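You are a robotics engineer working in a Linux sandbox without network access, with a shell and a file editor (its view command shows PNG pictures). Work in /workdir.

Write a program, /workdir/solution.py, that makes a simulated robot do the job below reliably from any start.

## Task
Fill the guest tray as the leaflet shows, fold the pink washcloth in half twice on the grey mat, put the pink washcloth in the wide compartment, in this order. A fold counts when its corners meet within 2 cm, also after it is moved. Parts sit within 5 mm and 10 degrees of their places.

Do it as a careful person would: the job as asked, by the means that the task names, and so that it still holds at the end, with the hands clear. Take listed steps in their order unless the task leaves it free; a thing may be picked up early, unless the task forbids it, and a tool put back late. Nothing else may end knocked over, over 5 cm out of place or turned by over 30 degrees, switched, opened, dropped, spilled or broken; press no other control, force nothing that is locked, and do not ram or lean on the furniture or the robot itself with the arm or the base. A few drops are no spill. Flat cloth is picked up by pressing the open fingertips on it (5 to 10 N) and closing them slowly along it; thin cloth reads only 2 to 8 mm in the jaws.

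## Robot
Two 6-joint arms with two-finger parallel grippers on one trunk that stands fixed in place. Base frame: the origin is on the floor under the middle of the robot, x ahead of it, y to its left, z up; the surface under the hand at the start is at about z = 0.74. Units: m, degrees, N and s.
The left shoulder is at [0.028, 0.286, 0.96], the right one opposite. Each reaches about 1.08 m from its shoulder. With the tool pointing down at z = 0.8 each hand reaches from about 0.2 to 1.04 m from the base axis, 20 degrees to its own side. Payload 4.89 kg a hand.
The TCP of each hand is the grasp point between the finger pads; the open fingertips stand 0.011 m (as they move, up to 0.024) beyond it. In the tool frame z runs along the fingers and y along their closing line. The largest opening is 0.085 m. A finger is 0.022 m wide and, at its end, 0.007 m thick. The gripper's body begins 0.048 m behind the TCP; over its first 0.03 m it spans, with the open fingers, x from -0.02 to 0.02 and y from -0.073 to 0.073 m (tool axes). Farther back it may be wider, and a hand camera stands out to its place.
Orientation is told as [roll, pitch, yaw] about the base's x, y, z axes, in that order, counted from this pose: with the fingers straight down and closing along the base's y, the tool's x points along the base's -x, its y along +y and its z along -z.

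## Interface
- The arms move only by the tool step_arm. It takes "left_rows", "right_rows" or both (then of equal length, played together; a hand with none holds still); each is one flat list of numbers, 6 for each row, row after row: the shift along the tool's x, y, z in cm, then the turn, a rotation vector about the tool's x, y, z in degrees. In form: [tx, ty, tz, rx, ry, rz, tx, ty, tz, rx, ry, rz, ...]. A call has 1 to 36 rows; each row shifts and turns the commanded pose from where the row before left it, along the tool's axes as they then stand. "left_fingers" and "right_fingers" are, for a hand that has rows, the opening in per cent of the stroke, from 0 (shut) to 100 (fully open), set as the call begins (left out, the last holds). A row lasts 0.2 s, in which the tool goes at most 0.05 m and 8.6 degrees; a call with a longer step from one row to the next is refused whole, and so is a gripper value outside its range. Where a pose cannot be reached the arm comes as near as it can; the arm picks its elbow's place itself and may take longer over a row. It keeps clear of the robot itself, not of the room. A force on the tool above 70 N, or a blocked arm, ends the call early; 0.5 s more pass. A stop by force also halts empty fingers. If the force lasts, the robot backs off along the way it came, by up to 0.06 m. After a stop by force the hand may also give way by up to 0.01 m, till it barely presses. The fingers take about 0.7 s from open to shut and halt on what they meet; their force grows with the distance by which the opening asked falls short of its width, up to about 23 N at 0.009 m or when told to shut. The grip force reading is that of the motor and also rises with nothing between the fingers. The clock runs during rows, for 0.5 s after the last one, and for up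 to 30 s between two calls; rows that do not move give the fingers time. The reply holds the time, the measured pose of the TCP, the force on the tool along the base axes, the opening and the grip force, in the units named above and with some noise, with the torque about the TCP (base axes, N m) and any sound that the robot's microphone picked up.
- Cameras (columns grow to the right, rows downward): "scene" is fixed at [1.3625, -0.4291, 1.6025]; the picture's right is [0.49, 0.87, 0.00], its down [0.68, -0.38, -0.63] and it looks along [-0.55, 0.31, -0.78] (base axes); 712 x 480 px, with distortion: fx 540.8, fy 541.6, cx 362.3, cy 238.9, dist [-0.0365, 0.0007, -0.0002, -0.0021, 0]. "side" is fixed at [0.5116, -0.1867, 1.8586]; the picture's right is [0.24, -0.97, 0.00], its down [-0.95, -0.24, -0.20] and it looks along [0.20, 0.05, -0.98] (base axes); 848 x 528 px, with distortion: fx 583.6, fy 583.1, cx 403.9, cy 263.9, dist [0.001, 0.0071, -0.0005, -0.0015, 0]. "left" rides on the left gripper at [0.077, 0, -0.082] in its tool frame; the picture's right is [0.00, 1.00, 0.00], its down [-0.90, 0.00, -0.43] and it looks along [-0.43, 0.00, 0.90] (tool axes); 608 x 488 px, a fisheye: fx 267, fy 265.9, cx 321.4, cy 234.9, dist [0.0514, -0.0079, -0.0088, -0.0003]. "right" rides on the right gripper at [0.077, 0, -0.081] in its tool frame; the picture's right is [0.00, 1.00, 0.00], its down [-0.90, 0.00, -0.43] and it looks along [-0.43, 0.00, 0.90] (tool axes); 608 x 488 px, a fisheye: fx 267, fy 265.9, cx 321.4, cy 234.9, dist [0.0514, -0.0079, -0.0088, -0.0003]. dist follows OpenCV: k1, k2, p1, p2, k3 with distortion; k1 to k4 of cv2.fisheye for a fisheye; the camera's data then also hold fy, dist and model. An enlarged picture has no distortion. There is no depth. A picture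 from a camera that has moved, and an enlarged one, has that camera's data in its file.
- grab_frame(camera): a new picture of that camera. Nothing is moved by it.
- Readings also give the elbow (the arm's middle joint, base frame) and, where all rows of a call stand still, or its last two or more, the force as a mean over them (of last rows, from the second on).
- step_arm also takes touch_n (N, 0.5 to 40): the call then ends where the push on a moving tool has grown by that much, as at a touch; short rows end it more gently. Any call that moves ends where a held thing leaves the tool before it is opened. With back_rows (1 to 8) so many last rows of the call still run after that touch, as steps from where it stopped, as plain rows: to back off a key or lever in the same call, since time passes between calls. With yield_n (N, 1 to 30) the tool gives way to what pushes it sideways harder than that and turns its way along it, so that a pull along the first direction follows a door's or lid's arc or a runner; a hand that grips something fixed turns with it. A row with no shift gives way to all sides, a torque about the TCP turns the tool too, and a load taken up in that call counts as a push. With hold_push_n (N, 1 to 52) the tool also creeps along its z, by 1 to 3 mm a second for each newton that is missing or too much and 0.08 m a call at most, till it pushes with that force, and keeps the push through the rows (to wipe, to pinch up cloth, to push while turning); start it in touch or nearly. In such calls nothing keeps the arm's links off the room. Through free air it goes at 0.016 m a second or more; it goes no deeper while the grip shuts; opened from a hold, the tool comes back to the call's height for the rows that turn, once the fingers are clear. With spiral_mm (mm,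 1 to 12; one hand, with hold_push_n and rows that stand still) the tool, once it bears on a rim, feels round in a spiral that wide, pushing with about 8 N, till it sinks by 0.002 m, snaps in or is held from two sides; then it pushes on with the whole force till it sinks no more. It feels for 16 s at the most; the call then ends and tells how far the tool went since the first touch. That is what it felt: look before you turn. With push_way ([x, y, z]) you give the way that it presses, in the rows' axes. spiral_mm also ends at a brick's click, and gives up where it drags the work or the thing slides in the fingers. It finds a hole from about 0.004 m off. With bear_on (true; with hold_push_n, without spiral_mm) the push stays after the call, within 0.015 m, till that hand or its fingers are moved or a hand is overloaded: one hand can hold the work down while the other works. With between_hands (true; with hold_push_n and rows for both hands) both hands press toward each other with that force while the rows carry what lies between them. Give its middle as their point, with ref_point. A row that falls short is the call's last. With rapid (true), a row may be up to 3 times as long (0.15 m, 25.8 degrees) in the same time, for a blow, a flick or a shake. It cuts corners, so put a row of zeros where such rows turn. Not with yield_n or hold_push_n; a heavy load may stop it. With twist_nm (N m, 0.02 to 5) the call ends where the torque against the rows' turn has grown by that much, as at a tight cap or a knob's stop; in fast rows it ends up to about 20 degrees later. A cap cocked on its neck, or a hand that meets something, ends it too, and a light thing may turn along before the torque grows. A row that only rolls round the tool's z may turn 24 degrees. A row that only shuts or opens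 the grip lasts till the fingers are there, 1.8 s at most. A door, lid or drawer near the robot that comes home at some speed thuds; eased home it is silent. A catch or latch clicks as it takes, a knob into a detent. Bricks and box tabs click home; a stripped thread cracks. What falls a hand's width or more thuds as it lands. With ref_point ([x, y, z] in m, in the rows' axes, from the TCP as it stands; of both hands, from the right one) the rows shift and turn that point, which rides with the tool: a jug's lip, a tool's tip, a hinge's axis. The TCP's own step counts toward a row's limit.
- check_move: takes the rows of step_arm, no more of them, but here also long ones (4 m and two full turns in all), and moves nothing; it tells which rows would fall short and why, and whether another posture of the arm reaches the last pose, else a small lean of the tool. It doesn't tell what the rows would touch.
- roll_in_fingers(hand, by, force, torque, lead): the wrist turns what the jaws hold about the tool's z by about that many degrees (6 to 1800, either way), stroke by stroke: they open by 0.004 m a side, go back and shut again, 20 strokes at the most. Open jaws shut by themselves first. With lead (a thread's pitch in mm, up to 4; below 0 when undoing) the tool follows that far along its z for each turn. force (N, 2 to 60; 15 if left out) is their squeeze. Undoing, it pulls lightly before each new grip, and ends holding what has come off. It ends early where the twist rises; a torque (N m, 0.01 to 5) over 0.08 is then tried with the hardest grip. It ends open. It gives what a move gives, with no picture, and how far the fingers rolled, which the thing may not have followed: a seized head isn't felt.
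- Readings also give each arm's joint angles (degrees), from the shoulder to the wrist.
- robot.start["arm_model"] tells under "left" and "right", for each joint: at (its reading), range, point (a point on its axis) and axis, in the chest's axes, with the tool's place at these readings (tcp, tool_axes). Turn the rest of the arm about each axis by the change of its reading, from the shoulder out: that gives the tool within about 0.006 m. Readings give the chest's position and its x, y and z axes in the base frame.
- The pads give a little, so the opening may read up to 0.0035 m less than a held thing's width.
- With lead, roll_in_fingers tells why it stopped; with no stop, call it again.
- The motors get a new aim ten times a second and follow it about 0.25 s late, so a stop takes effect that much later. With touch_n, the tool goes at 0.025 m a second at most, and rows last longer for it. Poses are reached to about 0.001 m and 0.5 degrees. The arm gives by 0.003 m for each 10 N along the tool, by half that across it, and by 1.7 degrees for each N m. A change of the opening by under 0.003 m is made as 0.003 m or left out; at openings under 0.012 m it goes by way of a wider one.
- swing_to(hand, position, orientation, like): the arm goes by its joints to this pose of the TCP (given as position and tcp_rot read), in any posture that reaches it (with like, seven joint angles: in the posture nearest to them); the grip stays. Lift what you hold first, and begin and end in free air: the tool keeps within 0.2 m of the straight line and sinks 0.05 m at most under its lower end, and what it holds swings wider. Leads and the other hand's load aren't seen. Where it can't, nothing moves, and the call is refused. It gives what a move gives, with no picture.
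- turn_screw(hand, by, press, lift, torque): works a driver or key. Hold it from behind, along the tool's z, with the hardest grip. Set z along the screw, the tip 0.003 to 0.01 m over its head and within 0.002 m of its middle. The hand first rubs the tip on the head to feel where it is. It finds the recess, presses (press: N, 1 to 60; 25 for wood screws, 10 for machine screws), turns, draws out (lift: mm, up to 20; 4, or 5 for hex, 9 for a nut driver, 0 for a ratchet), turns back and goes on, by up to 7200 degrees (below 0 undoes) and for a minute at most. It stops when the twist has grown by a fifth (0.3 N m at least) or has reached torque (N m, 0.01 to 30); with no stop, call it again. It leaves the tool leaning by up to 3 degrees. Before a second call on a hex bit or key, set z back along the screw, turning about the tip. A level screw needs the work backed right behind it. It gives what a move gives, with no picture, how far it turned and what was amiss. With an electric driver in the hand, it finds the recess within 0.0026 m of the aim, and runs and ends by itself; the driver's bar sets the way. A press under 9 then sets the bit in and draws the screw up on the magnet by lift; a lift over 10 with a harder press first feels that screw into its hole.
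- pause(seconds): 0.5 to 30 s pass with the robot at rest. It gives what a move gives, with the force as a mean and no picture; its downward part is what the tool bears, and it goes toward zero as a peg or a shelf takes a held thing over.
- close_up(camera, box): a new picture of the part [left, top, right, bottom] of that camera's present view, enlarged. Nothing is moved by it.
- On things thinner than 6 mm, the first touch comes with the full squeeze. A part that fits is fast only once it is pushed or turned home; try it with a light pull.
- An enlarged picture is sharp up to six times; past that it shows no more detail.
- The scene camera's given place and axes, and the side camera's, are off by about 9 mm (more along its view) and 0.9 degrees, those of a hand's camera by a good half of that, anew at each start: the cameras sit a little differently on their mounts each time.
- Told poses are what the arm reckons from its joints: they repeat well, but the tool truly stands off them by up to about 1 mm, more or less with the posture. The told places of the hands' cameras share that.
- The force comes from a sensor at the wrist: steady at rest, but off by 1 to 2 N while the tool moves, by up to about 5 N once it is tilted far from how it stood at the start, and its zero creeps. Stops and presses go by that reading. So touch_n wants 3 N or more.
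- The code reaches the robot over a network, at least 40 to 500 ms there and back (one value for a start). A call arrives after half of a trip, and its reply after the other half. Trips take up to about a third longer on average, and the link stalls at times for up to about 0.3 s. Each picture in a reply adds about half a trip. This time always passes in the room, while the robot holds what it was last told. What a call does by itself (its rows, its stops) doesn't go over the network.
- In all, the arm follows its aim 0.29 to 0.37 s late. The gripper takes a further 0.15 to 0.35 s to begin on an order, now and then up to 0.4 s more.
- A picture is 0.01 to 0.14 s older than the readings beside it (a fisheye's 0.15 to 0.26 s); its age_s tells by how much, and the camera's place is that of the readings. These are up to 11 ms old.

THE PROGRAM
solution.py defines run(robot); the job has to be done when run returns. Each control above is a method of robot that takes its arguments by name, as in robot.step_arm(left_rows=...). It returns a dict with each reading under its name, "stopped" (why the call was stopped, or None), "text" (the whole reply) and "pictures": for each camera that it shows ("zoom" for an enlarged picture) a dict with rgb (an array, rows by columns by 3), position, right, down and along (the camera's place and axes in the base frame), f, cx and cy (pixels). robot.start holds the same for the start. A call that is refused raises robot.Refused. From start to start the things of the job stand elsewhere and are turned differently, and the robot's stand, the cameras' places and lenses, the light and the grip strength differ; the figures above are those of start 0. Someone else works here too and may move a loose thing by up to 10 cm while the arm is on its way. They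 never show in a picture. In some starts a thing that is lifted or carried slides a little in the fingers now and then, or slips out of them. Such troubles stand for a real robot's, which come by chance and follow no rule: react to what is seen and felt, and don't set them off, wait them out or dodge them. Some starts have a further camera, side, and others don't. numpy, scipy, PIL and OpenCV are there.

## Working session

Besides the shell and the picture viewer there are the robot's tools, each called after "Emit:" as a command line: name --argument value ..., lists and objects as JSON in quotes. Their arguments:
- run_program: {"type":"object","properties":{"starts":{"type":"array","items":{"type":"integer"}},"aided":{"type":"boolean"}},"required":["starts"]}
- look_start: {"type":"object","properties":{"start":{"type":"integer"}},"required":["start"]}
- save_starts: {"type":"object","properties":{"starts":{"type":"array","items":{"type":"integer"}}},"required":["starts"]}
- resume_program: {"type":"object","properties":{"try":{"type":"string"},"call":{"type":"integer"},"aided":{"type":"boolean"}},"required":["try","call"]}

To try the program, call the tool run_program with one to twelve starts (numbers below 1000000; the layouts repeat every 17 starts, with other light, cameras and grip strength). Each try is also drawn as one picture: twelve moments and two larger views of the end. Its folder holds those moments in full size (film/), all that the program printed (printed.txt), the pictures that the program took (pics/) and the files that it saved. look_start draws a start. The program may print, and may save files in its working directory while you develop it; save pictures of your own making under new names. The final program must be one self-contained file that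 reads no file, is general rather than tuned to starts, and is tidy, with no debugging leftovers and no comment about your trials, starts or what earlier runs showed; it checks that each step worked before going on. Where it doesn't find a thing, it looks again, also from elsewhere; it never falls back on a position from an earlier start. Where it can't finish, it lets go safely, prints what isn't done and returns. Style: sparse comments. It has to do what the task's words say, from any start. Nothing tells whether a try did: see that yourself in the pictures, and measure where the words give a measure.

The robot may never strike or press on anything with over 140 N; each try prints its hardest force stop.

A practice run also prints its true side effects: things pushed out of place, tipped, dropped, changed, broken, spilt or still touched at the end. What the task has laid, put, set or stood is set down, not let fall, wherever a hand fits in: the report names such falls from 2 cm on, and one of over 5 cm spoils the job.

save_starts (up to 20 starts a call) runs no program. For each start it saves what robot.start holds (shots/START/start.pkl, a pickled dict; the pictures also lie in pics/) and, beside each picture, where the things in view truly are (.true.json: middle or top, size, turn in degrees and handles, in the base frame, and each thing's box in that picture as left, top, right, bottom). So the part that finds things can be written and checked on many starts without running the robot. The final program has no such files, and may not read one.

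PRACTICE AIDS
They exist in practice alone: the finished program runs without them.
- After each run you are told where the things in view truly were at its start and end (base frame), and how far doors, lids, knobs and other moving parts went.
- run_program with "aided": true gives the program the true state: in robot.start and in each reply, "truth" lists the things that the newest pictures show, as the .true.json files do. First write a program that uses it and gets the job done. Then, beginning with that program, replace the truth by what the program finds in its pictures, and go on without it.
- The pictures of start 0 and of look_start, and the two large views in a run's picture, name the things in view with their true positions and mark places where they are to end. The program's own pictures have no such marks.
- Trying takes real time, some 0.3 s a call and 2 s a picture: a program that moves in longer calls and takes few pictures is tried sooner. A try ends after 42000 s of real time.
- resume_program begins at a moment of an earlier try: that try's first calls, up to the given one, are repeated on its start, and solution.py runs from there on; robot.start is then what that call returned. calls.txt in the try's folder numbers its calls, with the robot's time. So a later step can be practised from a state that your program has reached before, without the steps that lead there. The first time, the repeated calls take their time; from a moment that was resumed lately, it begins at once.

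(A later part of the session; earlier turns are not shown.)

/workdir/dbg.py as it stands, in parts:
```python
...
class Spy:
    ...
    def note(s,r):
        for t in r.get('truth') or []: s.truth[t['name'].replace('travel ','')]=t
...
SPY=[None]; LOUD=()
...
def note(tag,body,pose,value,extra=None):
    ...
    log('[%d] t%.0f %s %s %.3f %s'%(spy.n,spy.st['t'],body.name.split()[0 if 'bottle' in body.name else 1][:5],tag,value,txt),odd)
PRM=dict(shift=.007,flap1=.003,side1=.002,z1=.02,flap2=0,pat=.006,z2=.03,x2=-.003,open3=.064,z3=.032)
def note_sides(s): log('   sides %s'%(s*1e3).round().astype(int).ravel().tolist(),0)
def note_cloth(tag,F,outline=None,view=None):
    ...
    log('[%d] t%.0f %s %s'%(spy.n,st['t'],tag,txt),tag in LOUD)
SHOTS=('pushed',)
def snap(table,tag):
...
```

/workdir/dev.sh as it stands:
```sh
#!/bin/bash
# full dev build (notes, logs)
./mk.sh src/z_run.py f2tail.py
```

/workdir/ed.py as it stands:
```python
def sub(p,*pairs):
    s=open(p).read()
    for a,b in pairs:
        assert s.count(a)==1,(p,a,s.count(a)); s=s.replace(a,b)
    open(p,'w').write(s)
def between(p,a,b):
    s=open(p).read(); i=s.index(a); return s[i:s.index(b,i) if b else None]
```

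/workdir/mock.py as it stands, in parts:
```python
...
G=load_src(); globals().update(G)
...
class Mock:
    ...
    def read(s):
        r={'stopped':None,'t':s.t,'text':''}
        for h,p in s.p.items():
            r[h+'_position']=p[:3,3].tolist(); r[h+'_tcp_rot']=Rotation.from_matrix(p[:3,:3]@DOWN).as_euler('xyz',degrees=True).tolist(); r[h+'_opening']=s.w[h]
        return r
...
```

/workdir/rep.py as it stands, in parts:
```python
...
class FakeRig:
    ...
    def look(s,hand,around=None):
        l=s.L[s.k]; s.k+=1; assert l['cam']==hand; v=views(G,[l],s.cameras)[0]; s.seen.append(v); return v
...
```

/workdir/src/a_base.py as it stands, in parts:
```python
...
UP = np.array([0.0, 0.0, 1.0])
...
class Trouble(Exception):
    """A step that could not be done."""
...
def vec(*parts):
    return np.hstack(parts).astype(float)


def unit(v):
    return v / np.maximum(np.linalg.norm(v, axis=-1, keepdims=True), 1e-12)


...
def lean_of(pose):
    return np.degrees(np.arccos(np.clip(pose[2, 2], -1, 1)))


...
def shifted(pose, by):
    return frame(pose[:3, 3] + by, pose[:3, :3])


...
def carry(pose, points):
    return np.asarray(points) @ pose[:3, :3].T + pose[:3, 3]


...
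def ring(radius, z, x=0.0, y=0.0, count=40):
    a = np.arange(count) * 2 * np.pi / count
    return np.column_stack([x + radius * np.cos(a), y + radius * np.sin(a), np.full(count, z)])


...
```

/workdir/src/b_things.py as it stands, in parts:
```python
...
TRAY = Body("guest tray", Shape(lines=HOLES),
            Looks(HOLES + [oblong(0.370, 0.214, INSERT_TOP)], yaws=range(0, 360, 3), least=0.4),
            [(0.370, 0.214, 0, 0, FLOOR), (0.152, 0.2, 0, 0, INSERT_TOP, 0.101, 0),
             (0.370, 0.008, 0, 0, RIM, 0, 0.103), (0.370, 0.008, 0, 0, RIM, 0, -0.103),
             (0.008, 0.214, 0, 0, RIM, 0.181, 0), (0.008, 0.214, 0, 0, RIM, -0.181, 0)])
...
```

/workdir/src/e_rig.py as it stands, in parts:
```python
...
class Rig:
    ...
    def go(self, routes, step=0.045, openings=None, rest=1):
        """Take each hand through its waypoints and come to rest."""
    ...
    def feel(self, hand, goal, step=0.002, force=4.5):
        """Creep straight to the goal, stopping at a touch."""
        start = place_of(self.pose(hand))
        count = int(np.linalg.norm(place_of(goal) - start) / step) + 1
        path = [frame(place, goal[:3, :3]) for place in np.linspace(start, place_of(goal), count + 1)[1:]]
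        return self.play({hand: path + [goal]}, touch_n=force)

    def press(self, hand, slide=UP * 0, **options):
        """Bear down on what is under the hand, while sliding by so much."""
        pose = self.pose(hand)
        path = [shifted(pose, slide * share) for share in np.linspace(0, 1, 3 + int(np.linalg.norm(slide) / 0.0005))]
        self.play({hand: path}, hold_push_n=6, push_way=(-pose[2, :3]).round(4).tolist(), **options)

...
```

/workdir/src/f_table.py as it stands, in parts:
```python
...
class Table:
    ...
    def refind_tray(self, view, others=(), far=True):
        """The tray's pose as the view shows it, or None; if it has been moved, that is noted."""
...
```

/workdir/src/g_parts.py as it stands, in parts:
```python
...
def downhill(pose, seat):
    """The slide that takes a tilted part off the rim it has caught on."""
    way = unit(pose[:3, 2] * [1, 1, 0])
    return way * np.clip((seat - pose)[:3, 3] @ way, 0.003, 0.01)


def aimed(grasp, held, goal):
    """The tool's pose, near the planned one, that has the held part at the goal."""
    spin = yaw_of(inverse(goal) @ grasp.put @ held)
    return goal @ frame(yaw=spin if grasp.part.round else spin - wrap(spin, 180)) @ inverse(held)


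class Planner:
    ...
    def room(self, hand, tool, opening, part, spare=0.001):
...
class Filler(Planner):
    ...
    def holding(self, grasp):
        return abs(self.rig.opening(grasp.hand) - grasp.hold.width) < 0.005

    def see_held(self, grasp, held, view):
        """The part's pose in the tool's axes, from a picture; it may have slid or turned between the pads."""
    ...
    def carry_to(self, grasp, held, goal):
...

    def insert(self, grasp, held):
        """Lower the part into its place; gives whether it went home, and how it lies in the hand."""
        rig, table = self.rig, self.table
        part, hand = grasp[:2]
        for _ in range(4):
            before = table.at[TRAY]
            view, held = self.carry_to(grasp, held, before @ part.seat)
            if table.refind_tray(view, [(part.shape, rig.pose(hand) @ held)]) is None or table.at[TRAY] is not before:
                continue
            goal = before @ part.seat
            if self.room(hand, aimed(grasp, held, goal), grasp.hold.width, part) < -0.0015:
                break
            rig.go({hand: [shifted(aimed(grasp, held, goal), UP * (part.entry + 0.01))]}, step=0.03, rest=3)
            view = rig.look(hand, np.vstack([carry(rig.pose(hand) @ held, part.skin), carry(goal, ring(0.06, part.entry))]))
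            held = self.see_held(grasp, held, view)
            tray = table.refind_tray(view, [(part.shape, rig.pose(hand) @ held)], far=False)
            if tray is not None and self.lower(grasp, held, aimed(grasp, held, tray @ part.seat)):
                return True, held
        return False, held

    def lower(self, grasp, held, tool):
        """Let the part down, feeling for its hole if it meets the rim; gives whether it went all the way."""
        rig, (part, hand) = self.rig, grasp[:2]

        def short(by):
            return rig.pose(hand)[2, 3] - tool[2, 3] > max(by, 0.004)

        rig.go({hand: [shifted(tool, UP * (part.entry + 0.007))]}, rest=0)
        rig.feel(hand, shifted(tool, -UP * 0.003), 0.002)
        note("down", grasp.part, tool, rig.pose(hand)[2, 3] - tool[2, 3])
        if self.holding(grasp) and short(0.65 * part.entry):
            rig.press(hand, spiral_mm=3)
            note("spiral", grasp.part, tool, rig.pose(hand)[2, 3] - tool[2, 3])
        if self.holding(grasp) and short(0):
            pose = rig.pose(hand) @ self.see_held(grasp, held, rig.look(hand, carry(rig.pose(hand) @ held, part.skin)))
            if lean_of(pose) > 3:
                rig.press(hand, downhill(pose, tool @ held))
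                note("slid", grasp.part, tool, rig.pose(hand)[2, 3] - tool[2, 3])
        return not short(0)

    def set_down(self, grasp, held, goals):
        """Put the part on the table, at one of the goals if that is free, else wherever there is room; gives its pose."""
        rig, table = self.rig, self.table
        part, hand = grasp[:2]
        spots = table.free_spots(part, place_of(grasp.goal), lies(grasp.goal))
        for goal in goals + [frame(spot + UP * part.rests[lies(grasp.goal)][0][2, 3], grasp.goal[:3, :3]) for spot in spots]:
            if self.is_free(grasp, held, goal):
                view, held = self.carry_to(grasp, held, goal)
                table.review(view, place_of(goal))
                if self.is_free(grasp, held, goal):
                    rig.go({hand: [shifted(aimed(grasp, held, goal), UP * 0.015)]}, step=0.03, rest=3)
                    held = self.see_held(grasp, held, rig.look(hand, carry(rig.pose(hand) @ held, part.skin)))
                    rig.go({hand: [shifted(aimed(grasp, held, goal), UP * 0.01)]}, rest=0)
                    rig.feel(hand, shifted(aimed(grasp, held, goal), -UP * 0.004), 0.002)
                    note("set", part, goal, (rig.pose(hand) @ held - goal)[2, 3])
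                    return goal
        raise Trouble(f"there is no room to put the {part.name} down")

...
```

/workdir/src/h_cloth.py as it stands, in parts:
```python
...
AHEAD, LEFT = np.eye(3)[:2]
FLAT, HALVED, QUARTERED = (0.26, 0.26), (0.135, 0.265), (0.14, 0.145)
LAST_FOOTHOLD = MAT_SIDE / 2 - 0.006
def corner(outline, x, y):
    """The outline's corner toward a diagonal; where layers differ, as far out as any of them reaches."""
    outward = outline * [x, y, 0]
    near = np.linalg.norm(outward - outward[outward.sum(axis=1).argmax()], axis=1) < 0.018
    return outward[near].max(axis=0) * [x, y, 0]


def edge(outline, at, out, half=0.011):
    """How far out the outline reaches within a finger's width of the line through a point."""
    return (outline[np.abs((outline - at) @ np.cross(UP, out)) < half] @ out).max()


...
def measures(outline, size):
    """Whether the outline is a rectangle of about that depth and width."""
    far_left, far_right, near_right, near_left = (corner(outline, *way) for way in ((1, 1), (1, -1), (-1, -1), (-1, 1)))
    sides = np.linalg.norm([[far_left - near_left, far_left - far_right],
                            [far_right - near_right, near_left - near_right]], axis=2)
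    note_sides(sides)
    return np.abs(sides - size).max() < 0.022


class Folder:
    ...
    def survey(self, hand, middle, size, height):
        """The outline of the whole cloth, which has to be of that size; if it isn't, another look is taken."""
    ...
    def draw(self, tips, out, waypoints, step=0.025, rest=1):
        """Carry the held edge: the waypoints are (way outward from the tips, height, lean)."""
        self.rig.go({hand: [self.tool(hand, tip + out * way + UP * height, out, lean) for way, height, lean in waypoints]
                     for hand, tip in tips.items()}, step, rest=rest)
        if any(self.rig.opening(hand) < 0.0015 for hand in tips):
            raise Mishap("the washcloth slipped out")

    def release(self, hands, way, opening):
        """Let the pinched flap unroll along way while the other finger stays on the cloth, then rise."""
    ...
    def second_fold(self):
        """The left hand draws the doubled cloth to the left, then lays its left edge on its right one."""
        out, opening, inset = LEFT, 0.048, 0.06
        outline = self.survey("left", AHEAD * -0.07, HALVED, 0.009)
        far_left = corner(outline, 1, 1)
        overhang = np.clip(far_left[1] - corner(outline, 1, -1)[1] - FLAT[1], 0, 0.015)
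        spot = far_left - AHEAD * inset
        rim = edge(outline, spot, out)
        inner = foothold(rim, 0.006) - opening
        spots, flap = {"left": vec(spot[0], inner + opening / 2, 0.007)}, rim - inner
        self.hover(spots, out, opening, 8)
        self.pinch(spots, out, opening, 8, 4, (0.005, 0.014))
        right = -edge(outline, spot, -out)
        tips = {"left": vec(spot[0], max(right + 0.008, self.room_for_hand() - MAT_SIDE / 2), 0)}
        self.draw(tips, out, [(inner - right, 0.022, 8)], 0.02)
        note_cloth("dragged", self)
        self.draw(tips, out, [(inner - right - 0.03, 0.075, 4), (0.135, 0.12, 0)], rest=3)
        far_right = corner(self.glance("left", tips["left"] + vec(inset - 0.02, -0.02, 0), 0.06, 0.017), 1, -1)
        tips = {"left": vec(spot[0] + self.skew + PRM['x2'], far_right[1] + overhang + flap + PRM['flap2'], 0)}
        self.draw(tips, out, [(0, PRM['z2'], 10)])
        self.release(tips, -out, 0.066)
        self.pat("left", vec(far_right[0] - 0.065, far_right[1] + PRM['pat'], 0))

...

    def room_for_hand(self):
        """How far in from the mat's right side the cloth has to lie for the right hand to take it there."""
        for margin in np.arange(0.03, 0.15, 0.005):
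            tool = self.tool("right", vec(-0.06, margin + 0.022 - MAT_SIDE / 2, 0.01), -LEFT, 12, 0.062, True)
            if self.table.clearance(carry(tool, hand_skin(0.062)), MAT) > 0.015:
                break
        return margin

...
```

```bash
cd /workdir && cp -r src src_old5 && cat ed.py
python3 - <<'E'
from ed import *
p='src/g_parts.py'
between(p,'    def insert(self, grasp, held):','    def set_down(self, grasp, held, goals):','''    def insert(self, grasp, held):
        """Lower the part into its place; gives whether it went home, and how it lies in the hand."""
        rig, table = self.rig, self.table
        part, hand, bias = grasp.part, grasp.hand, np.zeros(3)
        for _ in range(4):
            before = table.at[TRAY]
            goal = before @ part.seat
            view, held = self.carry_to(grasp, held, goal)
            tray = table.refind_tray(view, [(part.shape, rig.pose(hand) @ held)])
            if tray is None or table.at[TRAY] is not before:
                continue
            if self.room(hand, aimed(grasp, held, goal), grasp.hold.width, part) < -0.0015:
                break
            rig.go({hand: [shifted(aimed(grasp, held, goal), UP * (part.entry + 0.01))]}, step=0.03, rest=3)
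            view = rig.look(hand, np.vstack([carry(rig.pose(hand) @ held, part.skin), carry(goal, ring(0.06, part.entry))]))
            held = self.see_held(grasp, held, view)
            nearer = table.refind_tray(view, [(part.shape, rig.pose(hand) @ held)], far=False)
            tool = shifted(aimed(grasp, held, (tray if nearer is None else nearer) @ part.seat), bias)
            bias += 0.0025 * unit(self.lower(grasp, held, tool))
            if self.is_down(hand, tool):
                return True, held
        return False, held

    def is_down(self, hand, tool, within=0.0):
        return self.rig.pose(hand)[2, 3] - tool[2, 3] < max(within, 0.004)

    def lower(self, grasp, held, tool):
        """Let the part down, feeling for its hole if it meets the rim; gives the way it was slid off that."""
        rig, (part, hand), slide = self.rig, grasp[:2], np.zeros(3)
        rig.go({hand: [shifted(tool, UP * (part.entry + 0.007))]}, rest=0)
        rig.feel(hand, shifted(tool, -UP * 0.003), 0.002)
        note("down", grasp.part, tool, rig.pose(hand)[2, 3] - tool[2, 3])
        if self.holding(grasp) and not self.is_down(hand, tool, 0.65 * part.entry):
            rig.press(hand, spiral_mm=3)
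            note("spiral", grasp.part, tool, rig.pose(hand)[2, 3] - tool[2, 3])
        if self.holding(grasp) and not self.is_down(hand, tool):
            pose = rig.pose(hand) @ self.see_held(grasp, held, rig.look(hand, carry(rig.pose(hand) @ held, part.skin)))
            if lean_of(pose) > 3:
                slide = downhill(pose, tool @ held)
                rig.press(hand, slide)
                note("slid", grasp.part, tool, rig.pose(hand)[2, 3] - tool[2, 3])
        return slide

''')
p='src/h_cloth.py'
sub(p,('(0.135, 0.265), (0.14, 0.145)','(0.132, 0.265), (0.138, 0.134)'),('.max() < 0.022\n','.max() < 0.025\n'))
between(p,"        self.draw(tips, out, [(0, PRM['z2'], 10)])","    def room_for_hand(self):",'''        self.draw(tips, out, [(0, 0.032, 10), (0, PRM['z2'], 10)])
        self.release(tips, -out, 0.066)
        self.foot = far_right
        stroke_trials(self)

    def stroke(self, hand, start, by, height, out, opening):
        def tool(way, z):
            slant = abs(self.tool(hand, start + UP * z, out, 0, opening, True)[2, 0])
            return self.tool(hand, start + LEFT * way + UP * (z + 0.011 * slant), out, 0, opening, True)

        self.rig.go({hand: [tool(0, 0.09), tool(0, 0.045)]}, openings={hand: opening}, rest=0)
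        self.rig.go({hand: [tool(0, height)]}, 0.008)
        note_cloth("touch", self)
        self.rig.go({hand: [tool(by, height)]}, 0.003)
        note_cloth("moved", self)
        self.rig.go({hand: [tool(by, 0.09)]}, 0.02)

''')
E
cat >> dbg.py <<'E'
def stroke_trials(F):
    spy=SPY[0]; k=int(abs(spy.start['pictures']['scene']['position'][0])*1e4)%2
    A,B=(LEFT,.02),(-AHEAD,.06)
    if k: A,B=B,A
    o=F.survey('left',vec(-.07,F.foot[1]+.06,0),QUARTERED,.02)
    x=(corner(o,1,-1)[0]+corner(o,-1,-1)[0])/2
    for kind,z,by in ((A,.027,.008),(B,.027,.008),(A,.021,-.008),(B,.021,-.008),(A,.02,.008),(B,.02,.008)):
        spine=edge(o,vec(x,0,0),LEFT); rim=-edge(o,vec(x,0,0),-LEFT)
        y=spine-.03-(.01 if kind[1]<.03 else 0) if by>0 else rim+.04
        F.stroke('left',vec(x,y,0),by,z,*kind)
        note_cloth('stroke %s z%d by%d'%('A' if kind[1]<.03 else 'B',z*1e3,by*1e3),F)
    F.survey('left',vec(-.07,F.foot[1]+.06,0),QUARTERED,.02)
    raise Trouble('trial over')
E
sed -i "s/flap2=0,pat=.006,z2=.03/flap2=0,z2=.02/; s/SHOTS=('pushed',)/SHOTS=()/" dbg.py; ./dev.sh; cat mock.py | head -80
```

```text
def sub(p,*pairs):
    s=open(p).read()
    for a,b in pairs:
        assert s.count(a)==1,(p,a,s.count(a)); s=s.replace(a,b)
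    open(p,'w').write(s)
def between(p,a,b):
    s=open(p).read(); i=s.index(a); return s[i:s.index(b,i) if b else None]
from data import *
from tr import truth
G=load_src(); globals().update(G)
G['PRM']=dict(side1=.002,pat=.006,shift=.006,flap1=.002,z1=.02,flap2=.010,z2=.03,x2=0,open3=.064,z3=.032); G['note_sides']=lambda s:0; G['measures']=lambda *a:True; G['note']=lambda *a:0
class Mock:
    Refused=KeyError
    def __init__(s):
        s.p={'left':frame((.66,.14,1.0),tool_axes()),'right':frame((.66,-.45,1.04),tool_axes())}; s.w={'left':.085,'right':.085}; s.t=0; s.n=0; s.start=s.read(); s.width=0; s.bad={}; s.phase=''; s.table=None
    def read(s):
        r={'stopped':None,'t':s.t,'text':''}
        for h,p in s.p.items():
            r[h+'_position']=p[:3,3].tolist(); r[h+'_tcp_rot']=Rotation.from_matrix(p[:3,:3]@DOWN).as_euler('xyz',degrees=True).tolist(); r[h+'_opening']=s.w[h]
        return r
    def flag(s,k,v): s.bad[s.phase+' '+k]=max(s.bad.get(s.phase+' '+k,-9),float(round(v,3)))
    def step_arm(s,**k):
        s.n+=1; n=0; tr={}
        for h in SIDE:
            if h+'_rows' not in k: continue
            rows=np.array(k[h+'_rows']).reshape(-1,6); n=len(rows); assert 1<=n<=36; tr[h]=[]
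            if h+'_fingers' in k:
                w=k[h+'_fingers']/100*STROKE; s.w[h]=max(w,s.width) if w<s.w[h] else w
            for r in rows:
                assert np.linalg.norm(r[:3])<=5 and np.linalg.norm(r[3:])<=8.6,r
                s.p[h]=nudged(s.p[h],vec(r[:3]/100,r[3:])); tr[h].append(s.p[h]); sp,ro=posture(h,s.p[h])
                if sp>LONGEST+.002: s.flag(h+' span@%d'%s.n,sp)
                if abs(ro)>168: s.flag(h+' roll',abs(ro))
                if s.table and s.phase in('fold1','fold2','away'):
                    c=s.table.clearance(carry(s.p[h],hand_skin(round(s.w[h],3))),MAT)
                    if c<.012: s.flag(h+' near',-c)
        for a,b in zip(*[tr.get(h,[s.p[h]]*n) for h in SIDE]):
            d=min(np.linalg.norm(carry(a,-UP*z)-carry(b,-UP*y)) for z in(0,.1,.24) for y in (0,.1,.24))
            if d<.2: s.flag('hands',-d)
        s.t+=.2*n+.8; return s.read()
def one(seed,verbose=False):
    T={k.replace('travel ',''):v for k,v in truth(seed).items()}
    m=Mock(); rig=Rig(m); tb=m.table=Table(rig)
    tb.at={b:tpose(G,T[b.name]) for b in [TRAY,MAT]+LEAFLET_ORDER}
    rig.look=lambda h,*a:namedtuple('V','eye')(carry(rig.pose(h),LENS)); tb.review=lambda *a:LEAFLET_ORDER; tb.refind_tray=lambda *a,**k:tb.at[TRAY]; tb.look_at_seat=lambda h,p:tb.seated.append(p); tb.at_seat=lambda p,v:tb.at[TRAY]@p.seat; G['best_fit']=lambda sh,p,*a:Fit(1,p); tb.examine=lambda p:0
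    G['fit']=lambda sh,p,*a,**k:(p,.9)
    F=Filler(rig,tb); ap=F.approach
    def approach(part):
        m.width=0; g=ap(part); m.width=g.hold.width; m.phase=part.name; return g
    F.approach=approach; F.fill(); t1=m.t
    C=Folder(rig,tb); C.mat=C.axes=C.squared(tb.at[MAT],90); c=carry(inverse(C.axes),T['pink washcloth']['own_corners'])*[1,1,0]; st={}
    def poly(c): return resample(np.array(c,float),.001)[0]
    def outline(view,middle,half,height):
        if m.phase=='fold1': return poly(c) if half>.1 or middle[0]<-.08 else poly(oblong(.1,.26,0,0,-.058,.008))
        if m.phase=='fold2': return poly(oblong(.135,.268,0,0,-.075,.004)) if half>.1 else poly(oblong(.135,.1,0,0,-.075,max(-.12,C.room_for_hand()-.154)+.05))
        if not np.allclose(C.axes,C.mat): return poly(oblong(.135,.135,0))
        return poly(oblong(.135,.135,0,0,-.075,max(-.12,C.room_for_hand()-.154)+.067))
    C.outline=outline
    def nc(tag,F,*a):
        if verbose or tag in('shut','pushed'): st[m.phase+tag]=' '.join('%s%.0f'%(h[0],180-lean_of(rig.pose(h))) for h in SIDE if F.tip(h)[2]<.1)
    G['note_cloth']=nc
    mg=C.room_for_hand()
    for m.phase,m.width,f in (('fold1',.0046,C.first_fold),('fold2',.008,C.second_fold),('away',.013,C.put_away)): f()
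    print(seed,'t %.0f %.0f n %d margin %.3f'%(t1,m.t,m.n,mg),st,m.bad)
if __name__=='__main__':
  for s in (eval(sys.argv[1]) if len(sys.argv)>1 else range(17)): one(s)Traceback (most recent call last):
  File "<stdin>", line 3, in <module>
TypeError: between() takes 3 positional arguments but 4 were given
```

```bash
cd /workdir && echo "def put(p,a,b,new): sub(p,(between(p,a,b),new))" >> ed.py && python3 - <<'E'
from ed import *
p='src/g_parts.py'
put(p,'    def insert(self, grasp, held):','    def set_down(self, grasp, held, goals):','''    def insert(self, grasp, held):
        """Lower the part into its place; gives whether it went home, and how it lies in the hand."""
        rig, table = self.rig, self.table
        part, hand, bias = grasp.part, grasp.hand, np.zeros(3)
        for _ in range(4):
            before = table.at[TRAY]
            goal = before @ part.seat
            view, held = self.carry_to(grasp, held, goal)
            tray = table.refind_tray(view, [(part.shape, rig.pose(hand) @ held)])
            if tray is None or table.at[TRAY] is not before:
                continue
            if self.room(hand, aimed(grasp, held, goal), grasp.hold.width, part) < -0.0015:
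                break
            rig.go({hand: [shifted(aimed(grasp, held, goal), UP * (part.entry + 0.01))]}, step=0.03, rest=3)
            view = rig.look(hand, np.vstack([carry(rig.pose(hand) @ held, part.skin), carry(goal, ring(0.06, part.entry))]))
            held = self.see_held(grasp, held, view)
            nearer = table.refind_tray(view, [(part.shape, rig.pose(hand) @ held)], far=False)
            tool = shifted(aimed(grasp, held, (tray if nearer is None else nearer) @ part.seat), bias)
            bias += 0.0025 * unit(self.lower(grasp, held, tool))
            if self.is_down(hand, tool):
                return True, held
        return False, held

    def is_down(self, hand, tool, within=0.0):
        return self.rig.pose(hand)[2, 3] - tool[2, 3] < max(within, 0.004)

    def lower(self, grasp, held, tool):
        """Let the part down, feeling for its hole if it meets the rim; gives the way it was slid off that."""
        rig, (part, hand), slide = self.rig, grasp[:2], np.zeros(3)
        rig.go({hand: [shifted(tool, UP * (part.entry + 0.007))]}, rest=0)
        rig.feel(hand, shifted(tool, -UP * 0.003), 0.002)
        note("down", grasp.part, tool, rig.pose(hand)[2, 3] - tool[2, 3])
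        if self.holding(grasp) and not self.is_down(hand, tool, 0.65 * part.entry):
            rig.press(hand, spiral_mm=3)
            note("spiral", grasp.part, tool, rig.pose(hand)[2, 3] - tool[2, 3])
        if self.holding(grasp) and not self.is_down(hand, tool):
            pose = rig.pose(hand) @ self.see_held(grasp, held, rig.look(hand, carry(rig.pose(hand) @ held, part.skin)))
            if lean_of(pose) > 3:
                slide = downhill(pose, tool @ held)
                rig.press(hand, slide)
                note("slid", grasp.part, tool, rig.pose(hand)[2, 3] - tool[2, 3])
        return slide

''')
p='src/h_cloth.py'
sub(p,('(0.135, 0.265), (0.14, 0.145)','(0.132, 0.265), (0.138, 0.134)'),('.max() < 0.022\n','.max() < 0.025\n'))
put(p,"        self.draw(tips, out, [(0, PRM['z2'], 10)])","    def room_for_hand(self):",'''        self.draw(tips, out, [(0, 0.032, 10), (0, PRM['z2'], 10)])
        self.release(tips, -out, 0.066)
        self.foot = far_right
        stroke_trials(self)

    def stroke(self, hand, start, by, height, out, opening):
        def tool(way, z):
            slant = abs(self.tool(hand, start + UP * z, out, 0, opening, True)[2, 0])
            return self.tool(hand, start + LEFT * way + UP * (z + 0.011 * slant), out, 0, opening, True)

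        self.rig.go({hand: [tool(0, 0.09), tool(0, 0.045)]}, openings={hand: opening}, rest=0)
        self.rig.go({hand: [tool(0, height)]}, 0.008)
        note_cloth("touch", self)
        self.rig.go({hand: [tool(by, height)]}, 0.003)
        note_cloth("moved", self)
        self.rig.go({hand: [tool(by, 0.09)]}, 0.02)

''')
E
./dev.sh; grep -c "def stroke_trials" dbg.py; grep -n "PRM=" dbg.py
python3 - <<'E'
import re
s=open('/workdir/mock.py').read()
s=s.replace("    mg=C.room_for_hand()\n","""    mg=C.room_for_hand()
    def trials(F):
        for kind,y in (((LEFT,.02),-.03),((-AHEAD,.06),-.03),((-AHEAD,.06),-.09)): F.stroke('left',vec(-.07,y,0),.008,.02,*kind)
    G['stroke_trials']=trials
""")
open('/workdir/mock.py','w').write(s)
E
python3 mock.py "[2,6,12,15]"
```

```text
1
47:PRM=dict(shift=.007,flap1=.003,side1=.002,z1=.02,flap2=0,z2=.02,x2=-.003,open3=.064,z3=.032)
2 t 254 393 n 176 margin 0.030 {'fold1shut': 'l4 r4', 'fold2shut': 'l8', 'awayshut': 'r12'} {'away right near': -0.008}
6 t 256 395 n 176 margin 0.035 {'fold1shut': 'l4 r4', 'fold2shut': 'l8', 'awayshut': 'r12'} {'away right near': -0.008}
12 t 244 382 n 176 margin 0.030 {'fold1shut': 'l4 r4', 'fold2shut': 'l8', 'awayshut': 'r13'} {'away right near': -0.008}
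15 t 285 426 n 191 margin 0.030 {'fold1shut': 'l4 r6', 'fold2shut': 'l8', 'awayshut': 'r21'} {'away right near': -0.008}
```

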